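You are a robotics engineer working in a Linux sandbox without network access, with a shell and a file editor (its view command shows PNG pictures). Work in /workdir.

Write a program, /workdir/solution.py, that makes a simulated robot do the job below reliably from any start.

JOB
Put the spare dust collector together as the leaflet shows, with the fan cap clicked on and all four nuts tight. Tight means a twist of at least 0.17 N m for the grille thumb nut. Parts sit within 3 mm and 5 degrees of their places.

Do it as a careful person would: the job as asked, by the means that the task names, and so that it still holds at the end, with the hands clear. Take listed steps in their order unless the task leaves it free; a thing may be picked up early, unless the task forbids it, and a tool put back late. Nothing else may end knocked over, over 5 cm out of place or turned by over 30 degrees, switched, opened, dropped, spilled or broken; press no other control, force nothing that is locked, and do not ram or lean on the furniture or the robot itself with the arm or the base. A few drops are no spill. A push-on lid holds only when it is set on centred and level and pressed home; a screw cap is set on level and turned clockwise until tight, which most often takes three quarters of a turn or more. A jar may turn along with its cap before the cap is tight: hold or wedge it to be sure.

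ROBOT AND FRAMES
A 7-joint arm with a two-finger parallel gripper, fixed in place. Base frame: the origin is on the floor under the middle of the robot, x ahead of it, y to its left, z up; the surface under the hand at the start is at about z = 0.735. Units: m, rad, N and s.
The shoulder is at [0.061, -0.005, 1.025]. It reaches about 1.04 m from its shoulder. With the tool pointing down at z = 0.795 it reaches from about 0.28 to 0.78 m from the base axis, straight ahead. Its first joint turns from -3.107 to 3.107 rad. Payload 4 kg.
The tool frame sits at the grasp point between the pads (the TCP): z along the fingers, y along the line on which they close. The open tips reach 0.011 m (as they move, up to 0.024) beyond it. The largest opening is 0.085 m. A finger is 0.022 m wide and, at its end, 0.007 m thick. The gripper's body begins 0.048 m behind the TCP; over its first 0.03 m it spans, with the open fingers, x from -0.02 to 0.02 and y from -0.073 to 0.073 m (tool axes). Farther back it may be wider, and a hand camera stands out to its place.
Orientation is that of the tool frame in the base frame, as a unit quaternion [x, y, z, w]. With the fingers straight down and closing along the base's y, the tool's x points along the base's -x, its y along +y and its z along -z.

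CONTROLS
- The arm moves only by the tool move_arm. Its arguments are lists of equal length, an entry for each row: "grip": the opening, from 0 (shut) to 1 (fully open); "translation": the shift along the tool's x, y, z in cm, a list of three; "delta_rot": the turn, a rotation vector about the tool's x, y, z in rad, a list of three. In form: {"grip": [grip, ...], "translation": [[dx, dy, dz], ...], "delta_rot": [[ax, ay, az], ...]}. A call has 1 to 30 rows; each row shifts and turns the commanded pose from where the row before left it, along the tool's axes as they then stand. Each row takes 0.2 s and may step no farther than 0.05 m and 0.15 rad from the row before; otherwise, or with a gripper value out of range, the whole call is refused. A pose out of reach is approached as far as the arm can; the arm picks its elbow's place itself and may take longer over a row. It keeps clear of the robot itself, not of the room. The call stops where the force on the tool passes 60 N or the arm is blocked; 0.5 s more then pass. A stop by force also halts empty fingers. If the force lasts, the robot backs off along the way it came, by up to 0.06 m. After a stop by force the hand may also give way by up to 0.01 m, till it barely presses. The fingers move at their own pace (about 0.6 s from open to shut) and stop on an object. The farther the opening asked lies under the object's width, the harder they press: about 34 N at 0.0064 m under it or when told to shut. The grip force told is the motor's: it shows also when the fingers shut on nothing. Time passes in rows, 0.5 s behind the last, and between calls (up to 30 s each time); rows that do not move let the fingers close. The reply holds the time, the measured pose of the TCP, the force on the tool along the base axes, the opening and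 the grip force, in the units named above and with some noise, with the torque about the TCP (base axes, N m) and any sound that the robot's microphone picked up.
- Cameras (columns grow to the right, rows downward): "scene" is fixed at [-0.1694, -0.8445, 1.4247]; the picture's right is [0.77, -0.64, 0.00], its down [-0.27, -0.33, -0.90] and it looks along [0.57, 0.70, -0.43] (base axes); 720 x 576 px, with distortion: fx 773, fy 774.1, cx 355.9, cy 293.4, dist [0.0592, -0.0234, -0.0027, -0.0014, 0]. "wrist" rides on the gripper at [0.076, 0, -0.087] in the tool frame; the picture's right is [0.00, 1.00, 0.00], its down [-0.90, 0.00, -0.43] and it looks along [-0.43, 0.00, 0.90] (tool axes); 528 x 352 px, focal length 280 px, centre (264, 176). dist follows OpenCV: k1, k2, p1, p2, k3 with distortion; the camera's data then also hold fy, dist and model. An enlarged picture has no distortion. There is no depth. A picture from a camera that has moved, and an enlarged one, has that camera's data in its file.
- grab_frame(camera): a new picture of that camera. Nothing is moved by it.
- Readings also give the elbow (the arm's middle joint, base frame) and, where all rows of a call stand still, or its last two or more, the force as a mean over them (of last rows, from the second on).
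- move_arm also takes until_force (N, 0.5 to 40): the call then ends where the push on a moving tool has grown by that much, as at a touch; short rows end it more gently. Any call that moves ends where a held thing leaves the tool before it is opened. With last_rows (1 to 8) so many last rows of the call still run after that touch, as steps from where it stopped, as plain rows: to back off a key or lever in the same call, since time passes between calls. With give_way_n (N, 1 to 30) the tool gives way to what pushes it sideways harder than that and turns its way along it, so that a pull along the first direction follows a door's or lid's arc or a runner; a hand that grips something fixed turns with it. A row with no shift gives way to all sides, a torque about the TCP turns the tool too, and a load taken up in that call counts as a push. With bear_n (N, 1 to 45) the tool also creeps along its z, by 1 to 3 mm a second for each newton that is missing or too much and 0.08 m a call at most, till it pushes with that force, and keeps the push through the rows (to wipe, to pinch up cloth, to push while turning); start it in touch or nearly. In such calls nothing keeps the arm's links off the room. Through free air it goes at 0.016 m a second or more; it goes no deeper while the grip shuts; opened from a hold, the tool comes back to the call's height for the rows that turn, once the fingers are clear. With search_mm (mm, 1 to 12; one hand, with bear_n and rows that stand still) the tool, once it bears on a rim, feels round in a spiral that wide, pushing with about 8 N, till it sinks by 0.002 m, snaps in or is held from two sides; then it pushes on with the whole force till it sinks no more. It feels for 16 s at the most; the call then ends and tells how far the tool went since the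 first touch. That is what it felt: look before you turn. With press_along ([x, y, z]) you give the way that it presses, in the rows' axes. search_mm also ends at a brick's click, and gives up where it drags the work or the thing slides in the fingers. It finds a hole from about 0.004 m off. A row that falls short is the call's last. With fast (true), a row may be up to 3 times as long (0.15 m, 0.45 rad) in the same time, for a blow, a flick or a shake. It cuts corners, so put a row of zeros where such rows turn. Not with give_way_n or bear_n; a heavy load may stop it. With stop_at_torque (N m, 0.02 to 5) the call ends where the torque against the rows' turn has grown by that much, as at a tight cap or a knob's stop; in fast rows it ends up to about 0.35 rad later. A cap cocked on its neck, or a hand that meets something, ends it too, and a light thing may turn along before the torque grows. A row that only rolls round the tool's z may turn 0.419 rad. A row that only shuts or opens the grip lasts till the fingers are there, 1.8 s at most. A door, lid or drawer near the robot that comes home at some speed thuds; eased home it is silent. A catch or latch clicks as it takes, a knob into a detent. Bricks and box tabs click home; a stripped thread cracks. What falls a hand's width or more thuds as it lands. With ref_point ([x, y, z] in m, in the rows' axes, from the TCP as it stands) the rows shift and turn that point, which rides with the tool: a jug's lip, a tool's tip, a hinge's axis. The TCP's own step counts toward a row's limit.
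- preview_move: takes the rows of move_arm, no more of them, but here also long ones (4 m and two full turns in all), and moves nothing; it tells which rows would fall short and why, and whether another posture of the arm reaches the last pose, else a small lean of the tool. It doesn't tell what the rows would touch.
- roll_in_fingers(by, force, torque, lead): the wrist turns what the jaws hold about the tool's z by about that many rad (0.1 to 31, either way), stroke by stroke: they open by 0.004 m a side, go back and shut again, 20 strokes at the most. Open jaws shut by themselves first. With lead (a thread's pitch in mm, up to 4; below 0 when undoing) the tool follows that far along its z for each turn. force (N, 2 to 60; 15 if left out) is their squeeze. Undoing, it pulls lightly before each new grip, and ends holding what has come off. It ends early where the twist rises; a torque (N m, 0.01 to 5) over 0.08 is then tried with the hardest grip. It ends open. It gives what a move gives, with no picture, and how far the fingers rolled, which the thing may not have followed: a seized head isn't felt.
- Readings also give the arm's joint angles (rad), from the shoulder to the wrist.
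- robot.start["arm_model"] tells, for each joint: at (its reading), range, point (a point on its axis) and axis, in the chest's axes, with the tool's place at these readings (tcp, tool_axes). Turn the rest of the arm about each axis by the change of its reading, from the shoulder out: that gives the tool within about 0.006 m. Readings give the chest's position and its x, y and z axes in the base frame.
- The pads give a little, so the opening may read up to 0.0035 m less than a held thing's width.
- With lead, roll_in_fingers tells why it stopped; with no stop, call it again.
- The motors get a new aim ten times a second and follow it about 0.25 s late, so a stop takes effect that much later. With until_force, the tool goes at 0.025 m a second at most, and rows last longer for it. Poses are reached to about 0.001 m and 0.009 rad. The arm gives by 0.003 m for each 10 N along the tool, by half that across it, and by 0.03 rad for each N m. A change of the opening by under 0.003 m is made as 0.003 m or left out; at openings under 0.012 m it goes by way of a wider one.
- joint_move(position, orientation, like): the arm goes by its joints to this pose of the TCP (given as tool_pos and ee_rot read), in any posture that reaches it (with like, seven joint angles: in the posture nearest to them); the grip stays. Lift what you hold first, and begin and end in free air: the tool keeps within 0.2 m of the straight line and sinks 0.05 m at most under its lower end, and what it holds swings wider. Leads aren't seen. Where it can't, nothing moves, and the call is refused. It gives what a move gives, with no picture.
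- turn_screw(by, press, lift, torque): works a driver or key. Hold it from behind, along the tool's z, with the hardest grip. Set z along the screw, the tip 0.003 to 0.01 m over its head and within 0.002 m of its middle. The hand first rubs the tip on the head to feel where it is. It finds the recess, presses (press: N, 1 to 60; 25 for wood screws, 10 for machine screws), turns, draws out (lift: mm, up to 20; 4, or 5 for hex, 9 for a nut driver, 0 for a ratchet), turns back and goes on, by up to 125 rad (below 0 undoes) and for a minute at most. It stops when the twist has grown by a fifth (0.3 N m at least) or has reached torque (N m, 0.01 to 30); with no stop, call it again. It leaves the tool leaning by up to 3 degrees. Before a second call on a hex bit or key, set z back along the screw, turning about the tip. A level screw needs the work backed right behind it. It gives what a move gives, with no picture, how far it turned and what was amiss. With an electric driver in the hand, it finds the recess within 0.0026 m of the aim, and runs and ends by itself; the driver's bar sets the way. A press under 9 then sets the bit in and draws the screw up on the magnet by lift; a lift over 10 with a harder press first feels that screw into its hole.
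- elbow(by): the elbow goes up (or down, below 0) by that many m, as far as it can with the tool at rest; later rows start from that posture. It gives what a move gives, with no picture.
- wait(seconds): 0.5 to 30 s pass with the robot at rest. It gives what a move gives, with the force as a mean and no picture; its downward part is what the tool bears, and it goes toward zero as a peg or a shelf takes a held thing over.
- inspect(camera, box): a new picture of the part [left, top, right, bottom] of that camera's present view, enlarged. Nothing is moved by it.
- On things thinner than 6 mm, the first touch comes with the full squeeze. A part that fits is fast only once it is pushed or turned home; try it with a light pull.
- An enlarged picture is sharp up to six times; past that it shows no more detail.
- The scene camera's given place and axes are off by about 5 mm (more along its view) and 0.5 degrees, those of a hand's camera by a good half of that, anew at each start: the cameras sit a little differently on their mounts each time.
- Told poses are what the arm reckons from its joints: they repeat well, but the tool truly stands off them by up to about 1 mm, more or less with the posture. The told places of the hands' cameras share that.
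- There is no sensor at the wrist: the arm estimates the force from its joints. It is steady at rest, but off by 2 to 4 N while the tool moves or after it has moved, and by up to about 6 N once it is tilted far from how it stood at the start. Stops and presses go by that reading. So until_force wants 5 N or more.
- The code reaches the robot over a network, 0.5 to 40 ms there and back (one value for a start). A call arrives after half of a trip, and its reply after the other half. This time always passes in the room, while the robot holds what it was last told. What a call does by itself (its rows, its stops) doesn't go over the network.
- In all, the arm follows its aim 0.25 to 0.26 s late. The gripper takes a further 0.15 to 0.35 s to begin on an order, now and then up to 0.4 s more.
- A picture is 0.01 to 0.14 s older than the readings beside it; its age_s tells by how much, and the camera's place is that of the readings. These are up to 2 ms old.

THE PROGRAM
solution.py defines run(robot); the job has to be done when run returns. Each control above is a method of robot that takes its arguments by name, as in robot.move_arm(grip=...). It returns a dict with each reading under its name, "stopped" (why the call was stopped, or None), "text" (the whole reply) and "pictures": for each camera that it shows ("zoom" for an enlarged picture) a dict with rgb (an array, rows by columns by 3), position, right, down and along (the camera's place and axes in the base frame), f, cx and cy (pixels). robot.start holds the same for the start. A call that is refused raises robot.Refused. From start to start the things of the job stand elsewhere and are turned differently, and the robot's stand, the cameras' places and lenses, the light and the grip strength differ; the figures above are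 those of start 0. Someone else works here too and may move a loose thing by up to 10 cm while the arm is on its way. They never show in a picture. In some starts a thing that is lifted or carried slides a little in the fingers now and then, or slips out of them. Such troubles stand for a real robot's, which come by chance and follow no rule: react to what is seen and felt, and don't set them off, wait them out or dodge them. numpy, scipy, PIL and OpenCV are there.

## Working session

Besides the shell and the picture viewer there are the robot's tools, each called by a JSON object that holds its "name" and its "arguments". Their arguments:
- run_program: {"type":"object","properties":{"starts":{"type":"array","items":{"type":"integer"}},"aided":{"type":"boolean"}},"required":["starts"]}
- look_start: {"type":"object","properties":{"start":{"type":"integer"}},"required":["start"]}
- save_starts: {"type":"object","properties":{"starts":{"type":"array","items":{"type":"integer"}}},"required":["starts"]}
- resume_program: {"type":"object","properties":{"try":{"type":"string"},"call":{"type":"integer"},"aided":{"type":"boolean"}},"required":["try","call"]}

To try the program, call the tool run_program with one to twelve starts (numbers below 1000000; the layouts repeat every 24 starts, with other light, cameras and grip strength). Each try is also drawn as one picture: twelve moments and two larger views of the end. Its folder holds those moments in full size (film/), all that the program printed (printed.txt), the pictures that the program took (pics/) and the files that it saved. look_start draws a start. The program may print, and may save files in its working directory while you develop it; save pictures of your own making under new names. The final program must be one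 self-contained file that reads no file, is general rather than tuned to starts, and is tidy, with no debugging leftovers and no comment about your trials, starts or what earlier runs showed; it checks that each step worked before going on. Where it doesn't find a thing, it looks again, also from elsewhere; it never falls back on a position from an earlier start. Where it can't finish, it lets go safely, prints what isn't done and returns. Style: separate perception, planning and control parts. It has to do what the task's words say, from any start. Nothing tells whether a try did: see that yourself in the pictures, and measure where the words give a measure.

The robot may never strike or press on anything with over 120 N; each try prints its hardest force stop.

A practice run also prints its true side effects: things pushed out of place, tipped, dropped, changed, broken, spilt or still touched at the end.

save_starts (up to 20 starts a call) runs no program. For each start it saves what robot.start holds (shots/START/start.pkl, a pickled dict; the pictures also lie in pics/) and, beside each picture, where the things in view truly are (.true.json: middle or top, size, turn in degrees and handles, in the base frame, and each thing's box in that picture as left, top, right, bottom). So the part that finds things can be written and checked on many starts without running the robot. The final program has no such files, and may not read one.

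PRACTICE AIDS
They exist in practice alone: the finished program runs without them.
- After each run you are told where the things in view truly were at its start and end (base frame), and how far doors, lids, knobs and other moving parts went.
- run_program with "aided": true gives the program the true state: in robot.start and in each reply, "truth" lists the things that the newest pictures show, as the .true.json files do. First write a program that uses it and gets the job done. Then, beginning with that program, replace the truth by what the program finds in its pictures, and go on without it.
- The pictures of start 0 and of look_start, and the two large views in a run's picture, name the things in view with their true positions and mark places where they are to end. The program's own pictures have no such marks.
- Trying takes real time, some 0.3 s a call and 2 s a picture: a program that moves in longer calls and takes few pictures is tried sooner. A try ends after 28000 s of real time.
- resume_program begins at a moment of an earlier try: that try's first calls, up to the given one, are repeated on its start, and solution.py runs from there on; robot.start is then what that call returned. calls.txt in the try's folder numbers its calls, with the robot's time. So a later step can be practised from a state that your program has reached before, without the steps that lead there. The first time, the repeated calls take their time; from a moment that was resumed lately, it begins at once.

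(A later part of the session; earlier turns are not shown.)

View /workdir/view/fan.png

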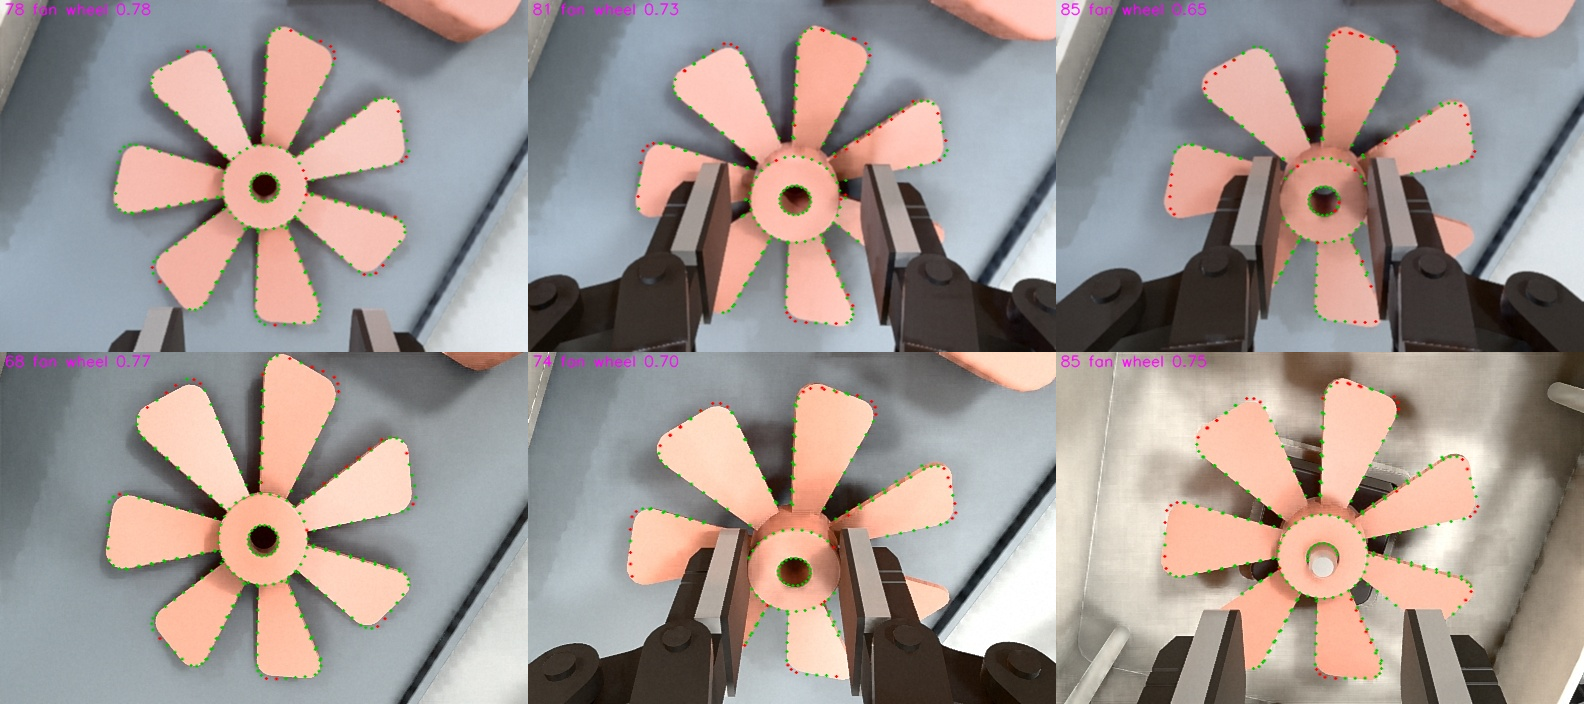

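```bash
cd /workdir && ls && wc -l src/*.py && cat tools/build.sh
```

```text
__pycache__
dev
pics
runs
shots
solution.py
src
start0
tools
view
   101 src/a_head.py
   183 src/b_shapes.py
   173 src/c_models.py
   212 src/d_fit.py
    58 src/e_part.py
    62 src/explore_lib.py
   320 src/f_find.py
    92 src/g_reach.py
   389 src/h_plan.py
   130 src/k_arm.py
   186 src/l_observer.py
   213 src/m_hand.py
   330 src/p_job.py
  2449 total
#!/bin/bash
# usage: build.sh [extra dev file]
cd /workdir; cat src/[a-y]_*.py "$@" > solution.py; python3 -m py_compile solution.py && wc -l solution.py
```

```bash
cd /workdir && cat src/a_head.py src/b_shapes.py src/c_models.py
```

```text
"""Assembles the spare dust collector in the order of its leaflet.

Sections: geometry, part models, perception, planning, control, the job.
Lengths are in metres unless they are multiplied by MM; angles are in radians.
"""
import contextlib
import itertools
import math

import cv2
import numpy as np
from scipy.optimize import least_squares
from scipy.spatial.transform import Rotation

MM = 0.001
UP = np.array([0.0, 0.0, 1.0])
TABLE = 0.735


# =============================================================================
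# Geometry
# =============================================================================

def turn(vector):
    """Rotation matrix of a rotation vector."""
    return cv2.Rodrigues(np.asarray(vector, float))[0]


def turn_of(matrix):
    """Rotation vector of a rotation matrix."""
    return Rotation.from_matrix(matrix).as_rotvec()


def yawed(angle):
    return turn([0.0, 0.0, angle])


def unit(vectors):
    vectors = np.asarray(vectors, float)
    return vectors / np.maximum(np.linalg.norm(vectors, axis=-1, keepdims=True), 1e-12)


def norm(vector):
    return math.hypot(*vector)


def wrap(angle, period=2 * math.pi):
    return (angle + period / 2) % period - period / 2


def turn_between(a, b):
    """The smallest rotation that takes direction a to direction b."""
    axis = np.cross(a, b)
    if norm(axis) < 1e-9 and np.dot(a, b) < 0:
        return turn(math.pi * unit(np.cross(a, [0.6, 0.8, 0.0])))
    return turn(unit(axis) * math.atan2(norm(axis), np.dot(a, b)))


class Pose:
    """A rigid placement: rotation R and position p."""

    def __init__(self, p=(0.0, 0.0, 0.0), R=None):
        self.p = np.array(p, float)
        self.R = np.eye(3) if R is None else np.array(R, float)

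    @staticmethod
    def flat(x, y, z, yaw=0.0):
        return Pose((x, y, z), yawed(yaw))

    def __matmul__(self, other):
        return Pose(self.p + self.R @ other.p, self.R @ other.R)

    def __call__(self, points):
        return np.asarray(points) @ self.R.T + self.p

    def inverse(self):
        return Pose(-self.R.T @ self.p, self.R.T)

    def shifted(self, shift):
        return Pose(self.p + shift, self.R)

    def raised(self, height):
        return self.shifted(height * UP)

    def turned(self, vector, about=None):
        """Turned by a rotation vector about a point, both in the outer frame."""
        about = self.p if about is None else np.asarray(about)
        rotation = turn(vector)
        return Pose(about + rotation @ (self.p - about), rotation @ self.R)

    def toward(self, other, share):
        return Pose(self.p + share * (other.p - self.p),
                    self.R @ turn(share * turn_of(self.R.T @ other.R)))

    @property
    def yaw(self):
        return math.atan2(self.R[1, 0] - self.R[0, 1], self.R[0, 0] + self.R[1, 1])

    @property
    def tilt(self):
        return math.acos(min(1.0, max(-1.0, self.R[2, 2])))


# =============================================================================
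# Part models
# =============================================================================

CORNERS = ((1, 1), (-1, 1), (-1, -1), (1, -1))


class Block:
    """An upright prism on a rounded rectangle, solid or with a bore (sizes in mm).

    `edges` names the edges that show in pictures: T top, t top of the bore, B bottom, U bottom
    from below only, b bottom of the bore, S upright outline. `fillet` rounds the top edge and
    `foot` the bottom edge.
    """

    def __init__(self, half, radius, heights, at=(0, 0), bore=None, edges="TtBbS", fillet=0.0,
                 foot=0.0, lobes=None, place=None):
        self.half = np.broadcast_to(np.array(half, float), 2) * MM
        self.radius = radius * MM
        self.low, self.high = heights[0] * MM, heights[1] * MM
        self.bore = None if bore is None else (
            np.broadcast_to(np.array(bore[0], float), 2) * MM, bore[1] * MM)
        self.edges, self.fillet, self.foot, self.lobes = edges, fillet * MM, foot * MM, lobes
        self.place = place or Pose((at[0] * MM, at[1] * MM, 0.0))

    @staticmethod
    def disc(radius, heights, at=(0, 0), bore=None, **options):
        return Block(radius, radius, heights, at, bore and (bore, bore), **options)

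    @staticmethod
    def outline(half, radius, step):
        """Points and outward normals round a rounded rectangle."""
        points, normals = [], []
        for k, sign in enumerate(CORNERS):
            centre = (half - radius) * sign
            count = int(round(radius * math.pi / 2 / step + 0.25))
            if half.max() - radius < 1e-5:
                count = max(count, 5)
            angles = (k + (np.arange(count) + 0.5) / max(count, 1)) * math.pi / 2
            arc = np.c_[np.cos(angles), np.sin(angles)]
            points.append(centre + radius * arc)
            normals.append(arc)
            out = np.array([(0, 1), (-1, 0), (0, -1), (1, 0)][k], float)
            length = 2 * (half - radius)[k % 2]
            count = int(round(length / step))
            run = (np.arange(count) + 0.5)[:, None] / max(count, 1) * length
            points.append(centre + radius * out + run * np.array([-out[1], out[0]]))
            normals.append(np.tile(out, (count, 1)))
        return np.vstack(points), np.vstack(normals)

    def rim(self, step):
        if self.lobes is None:
            return self.outline(self.half, self.radius, step)
        count, depth = self.lobes[0], self.lobes[1] * MM
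        angles = np.arange(6 * count) * math.pi / (3 * count)
        radial = np.c_[np.cos(angles), np.sin(angles)]
        reach = self.radius - depth * (1 - np.cos(count * angles)) / 2
        slope = depth * count * np.sin(count * angles) / 2 / reach
        return radial * reach[:, None], unit(radial + slope[:, None] * radial[:, ::-1] * (-1, 1))

    def samples(self, eye, step):
        """Edge points as seen from `eye`: rows of point and tangent."""
        eye = self.place.inverse()(eye)
        rows = []

        def ring(points, normals, height, face=UP, fillet=0.0):
            point = np.c_[points, np.full(len(points), height)]
            out = np.c_[normals, np.zeros(len(points))]
            tangent = np.cross(UP, out)
            point -= fillet * (out + face)
            side = unit(np.cross(tangent, point - eye))
            side *= np.sign((side * (out + face)).sum(1))[:, None]
            outline = (side @ face > -0.05) & ((side * out).sum(1) > -0.05)
            rows.append(np.hstack([point + fillet * side, tangent])[outline | (fillet == 0)])

        below = eye[2] < self.low
        if "T" in self.edges:
            ring(*self.rim(step), self.high, UP, self.fillet)
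        if "B" in self.edges or ("U" in self.edges and below):
            ring(*self.rim(step), self.low, -UP, self.foot)
        if self.bore is not None and ("b" if below else "t") in self.edges:
            ring(*self.outline(*self.bore, step), self.low if below else self.high)
        if "S" in self.edges:
            low, top = self.low + self.foot, self.high - self.fillet
            count = max(2, int(round((top - low) / step)))
            heights = low + (np.arange(count) + 0.5) / count * (top - low)
            radius = self.radius - (0 if self.lobes is None else 0.15 * self.lobes[1] * MM)
            for sign in CORNERS:
                centre = (self.half - self.radius) * sign
                away = eye[:2] - centre
                if norm(away) < max(radius * 1.05, 0.12 * abs(eye[2] - top)):
                    continue
                for side in (-1, 1):
                    angle = math.atan2(away[1], away[0]) + side * math.acos(radius / norm(away))
                    out = np.array([math.cos(angle), math.sin(angle)])
                    if (out * sign).min() >= 0:
                        line = np.tile(np.r_[centre + radius * out, 0, UP], (count, 1))
                        line[:, 2] = heights
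                        rows.append(line)
        rows = np.vstack(rows) if rows else np.zeros((0, 6))
        return np.hstack([self.place(rows[:, :3]), rows[:, 3:] @ self.place.R.T])

    @staticmethod
    def depth(points, half, radius):
        """Signed distance of plane points from a rounded rectangle."""
        q = np.abs(points) - (half - radius)
        outside = np.hypot(np.maximum(q[..., 0], 0), np.maximum(q[..., 1], 0))
        return outside + np.minimum(np.maximum(q[..., 0], q[..., 1]), 0) - radius

    def distance(self, points):
        """Signed distance of points from the block."""
        points = self.place.inverse()(points)
        side = self.depth(points[:, :2], self.half, self.radius)
        if self.bore is not None:
            side = np.maximum(side, -self.depth(points[:, :2], *self.bore))
        upright = np.maximum(points[:, 2] - self.high, self.low - points[:, 2])
        outside = np.hypot(np.maximum(side, 0), np.maximum(upright, 0))
        return outside + np.minimum(np.maximum(side, upright), 0)

    def skin(self, step=5 * MM):
        """Points on the block's upright faces."""
        rim = self.rim(step)[0]
        heights = np.linspace(self.low, self.high, 1 + int((self.high - self.low) / step + 0.9))
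        return self.place(np.vstack([np.c_[rim, np.full(len(rim), z)] for z in heights]))

    def hides(self, points, eye, margin):
        """Which points lie behind the block; a margin grows it (or shrinks it, below 0)."""
        local = self.place.inverse()
        points, eye = local(points), local(eye)
        if margin < 0:
            margin -= 0.3 * self.fillet
        high = np.r_[self.half, self.high] + margin
        low = np.r_[-self.half, self.low] - margin
        ray = eye - points
        ray[np.abs(ray) < 1e-9] = 1e-9
        a, b = (low - points) / ray, (high - points) / ray
        enter = np.maximum(np.minimum(a, b).max(1), 0)
        leave = np.minimum(np.maximum(a, b).min(1), 1)
        hidden = enter < leave
        index = np.flatnonzero(hidden)
        if len(index):
            shares = enter[index, None] + (leave - enter)[index, None] * np.linspace(0.002, 0.998, 14)
            path = points[index, None, :2] + shares[..., None] * ray[index, None, :2]
            if self.lobes is not None and margin < 0:
                margin -= self.lobes[1] * MM
            inside = self.depth(path, self.half, self.radius) < margin
            if self.bore is not None:
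                inside &= self.depth(path, *self.bore) > -margin
            hidden[index] = inside.any(1)
        return hidden


class Blade(Block):
    """A flat blade that widens along its x from a root to a tip with rounded corners."""

    def __init__(self, root, tip, radius, thickness, place):
        super().__init__((tip[0], tip[1] + 1), 0, (-thickness / 2, thickness / 2), edges="TB",
                         place=place)
        self.root, self.tip = np.array(root) * MM, np.array(tip) * MM
        self.corner = radius * MM
        self.flank = unit([self.root[1] - self.tip[1], self.tip[0] - self.root[0]])

    def rim(self, step):
        along = np.array([self.flank[1], -self.flank[0]])
        centre_x = self.tip[0] - self.corner
        start = self.root - self.corner * self.flank
        centre = start + along * (centre_x - start[0]) / along[0]
        angles = np.array([0.25, 0.5, 0.75]) * math.atan2(self.flank[1], self.flank[0])
        arc = np.c_[np.cos(angles), np.sin(angles)]
        shares = np.linspace(0.1, 1, max(3, int(0.02 / step)))[:, None]
        points = np.vstack([start + shares * (centre - start) + self.corner * self.flank,
                            centre + self.corner * arc,
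                            [(self.tip[0], centre[1] * share) for share in (0.25, 0.75)]])
        normals = np.vstack([np.tile(self.flank, (len(shares), 1)), arc, [(1, 0), (1, 0)]])
        return np.vstack([points, points * (1, -1)]), np.vstack([normals, normals * (1, -1)])

    def depth(self, points, half, radius):
        folded = np.stack([points[..., 0], np.abs(points[..., 1])], -1)
        flank, end = (folded - self.root) @ self.flank, folded[..., 0] - self.tip[0]
        corner = 0.62 * (flank + end) + 0.3 * self.corner
        return np.maximum.reduce([flank, end, corner, self.root[0] - folded[..., 0]])


STUDS = [(61 * a, 61 * b) for a, b in CORNERS]

# Ways in which a part can lie, as rotation vectors (x, y).
UPRIGHT, FLIPPED = (0.0, 0.0), (math.pi, 0.0)
ON_EDGE, ON_SIDE, ON_SHAFT = (math.pi / 2, 0.0), (0.0, math.pi / 2), (2.2, 0.0)


class Kind:
    """A kind of part: its blocks (origin in the middle of its underside) and how to tell it.

    `period` is the turn about its axis that maps it onto itself (0 for a round part), `face`
    the height of the edges by which it is spotted from above, and `tones` names the tone
    that it has at some points of its top. `falls` lists the other ways in which it can lie,
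    `body` is the tone that it shows then, and `hollows` tell its underside from its top.
    """

    def __init__(self, name, count, period, face, blocks, falls=(), body=None, hollows=(), **tones):
        self.name, self.count, self.period, self.blocks = name, count, period, blocks
        self.tilts, self.body, self.hollows = (UPRIGHT, *falls), body, hollows
        self.face = face * MM
        self.tones = {tone: np.array(points) * MM for tone, points in tones.items()}
        corners = np.vstack([block.place(np.array([
            (a * block.half[0], b * block.half[1], height)
            for a, b in CORNERS for height in (block.low, block.high)])) for block in blocks])
        self.half = np.abs(corners[:, :2]).max(0)
        self.height = corners[:, 2].max()
        self.middle = np.array([0.0, 0.0, self.height / 2])
        self.step = min(3.5 * MM, max(0.9 * MM, max(2 * self.half.max(), self.height) / 40))
        self.skin = np.vstack([block.skin() for block in blocks])
        self.radius = float(np.hypot(self.skin[:, 0], self.skin[:, 1]).max())
        self.wide = self.radius > 80 * MM
        centre = np.array([0.0, 0.0, blocks[0].high / 2])
        self.core = centre + 0.7 * (blocks[0].skin() - centre)

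    def hides(self, points, eye, margin):
        hidden = np.zeros(len(points), bool)
        for block in self.blocks:
            hidden |= block.hides(points, eye, margin)
        return hidden

    def visible_edges(self, eye):
        rows = np.vstack([block.samples(eye, self.step) for block in self.blocks])
        lifted = rows[:, :3] + 0.3 * MM * unit(eye - rows[:, :3])
        return rows[~self.hides(lifted, eye, -0.12 * MM)]

    def distance(self, points):
        return np.min([block.distance(points) for block in self.blocks], axis=0)

    def lying(self, tilt):
        """The part turned by a rotation vector (x, y), resting on z = 0, its middle over the origin."""
        pose = Pose(R=turn([*tilt, 0.0]))
        return pose.shifted(-np.r_[pose(self.middle)[:2], pose(self.skin)[:, 2].min() * any(tilt)])

    def alike(self, pose, most=24):
        """The poses in which the part fills the same room as in this one."""
        count = min(most, round(2 * math.pi / self.period)) if self.period else most
        return [pose @ Pose(R=yawed(2 * math.pi * k / count)) for k in range(count)]

    def nearest_like(self, pose, yaw):
        return min(self.alike(pose), key=lambda like: abs(wrap(like.yaw - yaw)))

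    def upturned(self, pose):
        """The pose with top and underside swapped that has most nearly the same outline."""
        widest = self.skin[np.hypot(*self.skin[:, :2].T) > 0.8 * self.radius, 2]
        return pose @ Pose((0, 0, widest.min() + widest.max()), turn([*FLIPPED, 0]))

    def steady(self, pose):
        """The pose, told as its like that is nearest to a way of lying, and that way."""
        return min(((like, self.lying(tilt)) for like in self.alike(pose) for tilt in self.tilts),
                   key=lambda pair: round((pair[0] @ pair[1].inverse()).tilt, 6))


def circle(radius, height, count=8):
    return [(radius * math.cos(angle), radius * math.sin(angle), height)
            for angle in (np.arange(count) + 0.5) * 2 * math.pi / count]


def hole(x):
    """Points in a round hollow, points round it, and the share of their light under which it shows."""
    return (*(np.array(circle(radius, 0, 12)) + (x, 0, 0) for radius in (2.2, 6.5)), 0.82)


def gap(side):
    """The same for the hollow between a filter's last pleat and its wall."""
    return (*(np.array([(x, side * y, 0) for x in (-10, 0, 10) for y in rows])
              for rows in ((44.5, 45, 45.5), range(30, 43))), 0.58)


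HOUSING = Kind("housing", 1, math.pi / 2, 60.5, [
    Block(80, 12.5, (4, 60.5), bore=(76.5, 9.2)),
    Block(78, 10.5, (0, 11.6), edges=""),
    Block(78, 10.5, (11.5, 11.6), bore=(76.5, 9.2), edges="t"),
    Block(24.5, 5, (11.6, 19), bore=(20.5, 3.4), edges="TtB"),
    *[Block.disc(3, (11.6, 98.9), at, edges="TS", fillet=1.2) for at in STUDS]])

MOTOR = Kind("motor", 1, math.pi / 2, 19.6, [
    Block(19.95, 5.1, (0, 19.4), fillet=0.8, foot=0.8),
    Block.disc(14, (19.4, 19.8), edges="T"),
    Block.disc(4, (19.8, 42.4), edges="TS", fillet=1.2)],
    (ON_EDGE, ON_SHAFT), "dark", dark=circle(20, 19.4, 4))

FAN = Kind("fan wheel", 1, 2 * math.pi / 7, 6, [
    Block.disc(12.9, (0, 17), bore=4.35, edges="TtUb"),
    *[Blade((12, 4.15), (47.8, 12.5), 4.5, 1.6,
            Pose((0, 0, 5.2 * MM), yawed(k * 2 * math.pi / 7) @ turn([0.29, 0, 0])))
      for k in range(7)]], (FLIPPED,), "red", red=circle(9, 17))

CAP = Kind("fan cap", 1, 0, 9.6, [Block.disc(9.43, (0, 9.9), fillet=1, foot=1)],
           (FLIPPED, ON_EDGE), "dark", [hole(0)], dark=circle(5.5, 9.9))

SLEEVE = Kind("spacer sleeve", 4, 0, 49.8, [Block.disc(7.96, (0.3, 49.8), bore=3.6)], (ON_EDGE,),
              light=circle(5.8, 49.8), dark=circle(1, 49.8))

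FRAME = Kind("filter frame", 1, math.pi, 22.2, [
    Block(80, 12.5, (0.3, 22.1), bore=(76.9, 9.5)),
    Block(78, 10.5, (0, 5), edges=""),
    Block(78, 10.5, (4.9, 5), bore=(76.9, 9.5), edges="t"),
    Block((2.05, 30), 1, (5, 21.7), edges="T"),
    *[Block.disc(7.55, (5, 23), at, bore=3.45, edges="TtS") for at in STUDS],
    *[Block((23.6, 51.6), 3.1, (5, 10), (x, 0), bore=((20.5, 48.5), 1), edges="Tt")
      for x in (-36, 36)],
    *[Block((17, 14), 1, (4.9, 5), (x, y), bore=((15.85, 12.85), 0.5), edges="t")
      for x in (-36, 36) for y in (-31, 0, 31)]])

FILTER = Kind("filter", 2, math.pi, 16.8, [
    Block((19.95, 47.9), 1.9, (0.1, 16.8), bore=((18, 46.1), 0.5)),
    Block((18.5, 46.5), 0.5, (0, 15), edges="")], (FLIPPED, ON_SIDE, ON_EDGE), "teal", [gap(-1), gap(1)],
    teal=[(x, y, 16.8) for x in (-19, 19) for y in range(-40, 41, 10)])

GRILLE = Kind("grille", 1, 2 * math.pi, 3, [
    Block(80, 12.7, (0, 3), edges="T"),
    Block.disc(6.85, (3, 18), fillet=1),
    *[Block.disc(2.9, (3, 13.7), (x, 62), fillet=1) for x in (-26, 26)],
    *[Block.disc(5, (2.9, 3), at, bore=3.35, edges="t") for at in STUDS],
    *[Block((20, 3), 1, (2.9, 3), (x, y), bore=((18.4, 1.95), 1.9), edges="t")
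      for x in (-36, 36) for y in range(-45, 37, 9)]],
    dark=[(x, -45, 3) for x in (-46, -36, -26, 26, 36, 46)],
    light=[(x, 45, 3) for x in (-46, -36, -26, 26, 36, 46)])

NUT = Kind("thumb nut", 4, math.pi / 6, 13.9, [
    Block.disc(12.52, (0.1, 13.9), bore=3.38, lobes=(12, 0.97))], (ON_EDGE,), "dark", dark=circle(8, 13.9))

REST = Kind("wrist rest", 1, math.pi, 22, [Block((42, 15), 9.3, (0, 24), fillet=3.5, foot=3.5)],
            (FLIPPED, ON_EDGE, ON_SIDE), "red", [hole(-26), hole(26)],
            red=[(x, y, 24) for x in (-30, 0, 30) for y in (-7, 7)])

KINDS = (HOUSING, FRAME, GRILLE, FAN, REST, FILTER, MOTOR, NUT, SLEEVE, CAP)

OPENING = 85.1 * MM
PAD_HALF_WIDTH = 11 * MM
CAMERA = Pose((76.3 * MM, 0.1 * MM, -85.8 * MM),
              np.array([[0, 1, 0], [-0.90268, 0, -0.43031], [-0.43031, 0, 0.90268]]).T)


def tip_reach(width):
    """How far the fingertips lie beyond the TCP at an opening."""
    return math.sqrt((57.5 * MM) ** 2 - (width / 2 - 5.7 * MM) ** 2) - 33.3 * MM


def finger_blocks(width):
    """Pads, fingers and links in the tool frame."""
    tip, gap = tip_reach(width) / MM, width / 2 / MM
    sizes = ((11, 0, 7.5, tip - 38, tip), (8, 7, 13.5, tip - 38, tip - 14),
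             (19.5, 1, 15, tip - 70, tip - 38), (13.5, 1, 32, tip - 70, tip - 39))
    return [Block((half, (outer - inner) / 2), 0, (low, high), (0, side * (gap + (inner + outer) / 2)))
            for half, inner, outer, low, high in sizes for side in (-1, 1)]


HAND_BODY = [Block((20, 70), 5, (-95, -52)), Block((38, 43), 30, (-140, -78)),
             Block.disc(47, (-310, -140)), Block((42, 48), 10, (-172, -136), (42, 0)),
             Block((21, 18), 3, (-122, -78), (83, 0))]
```

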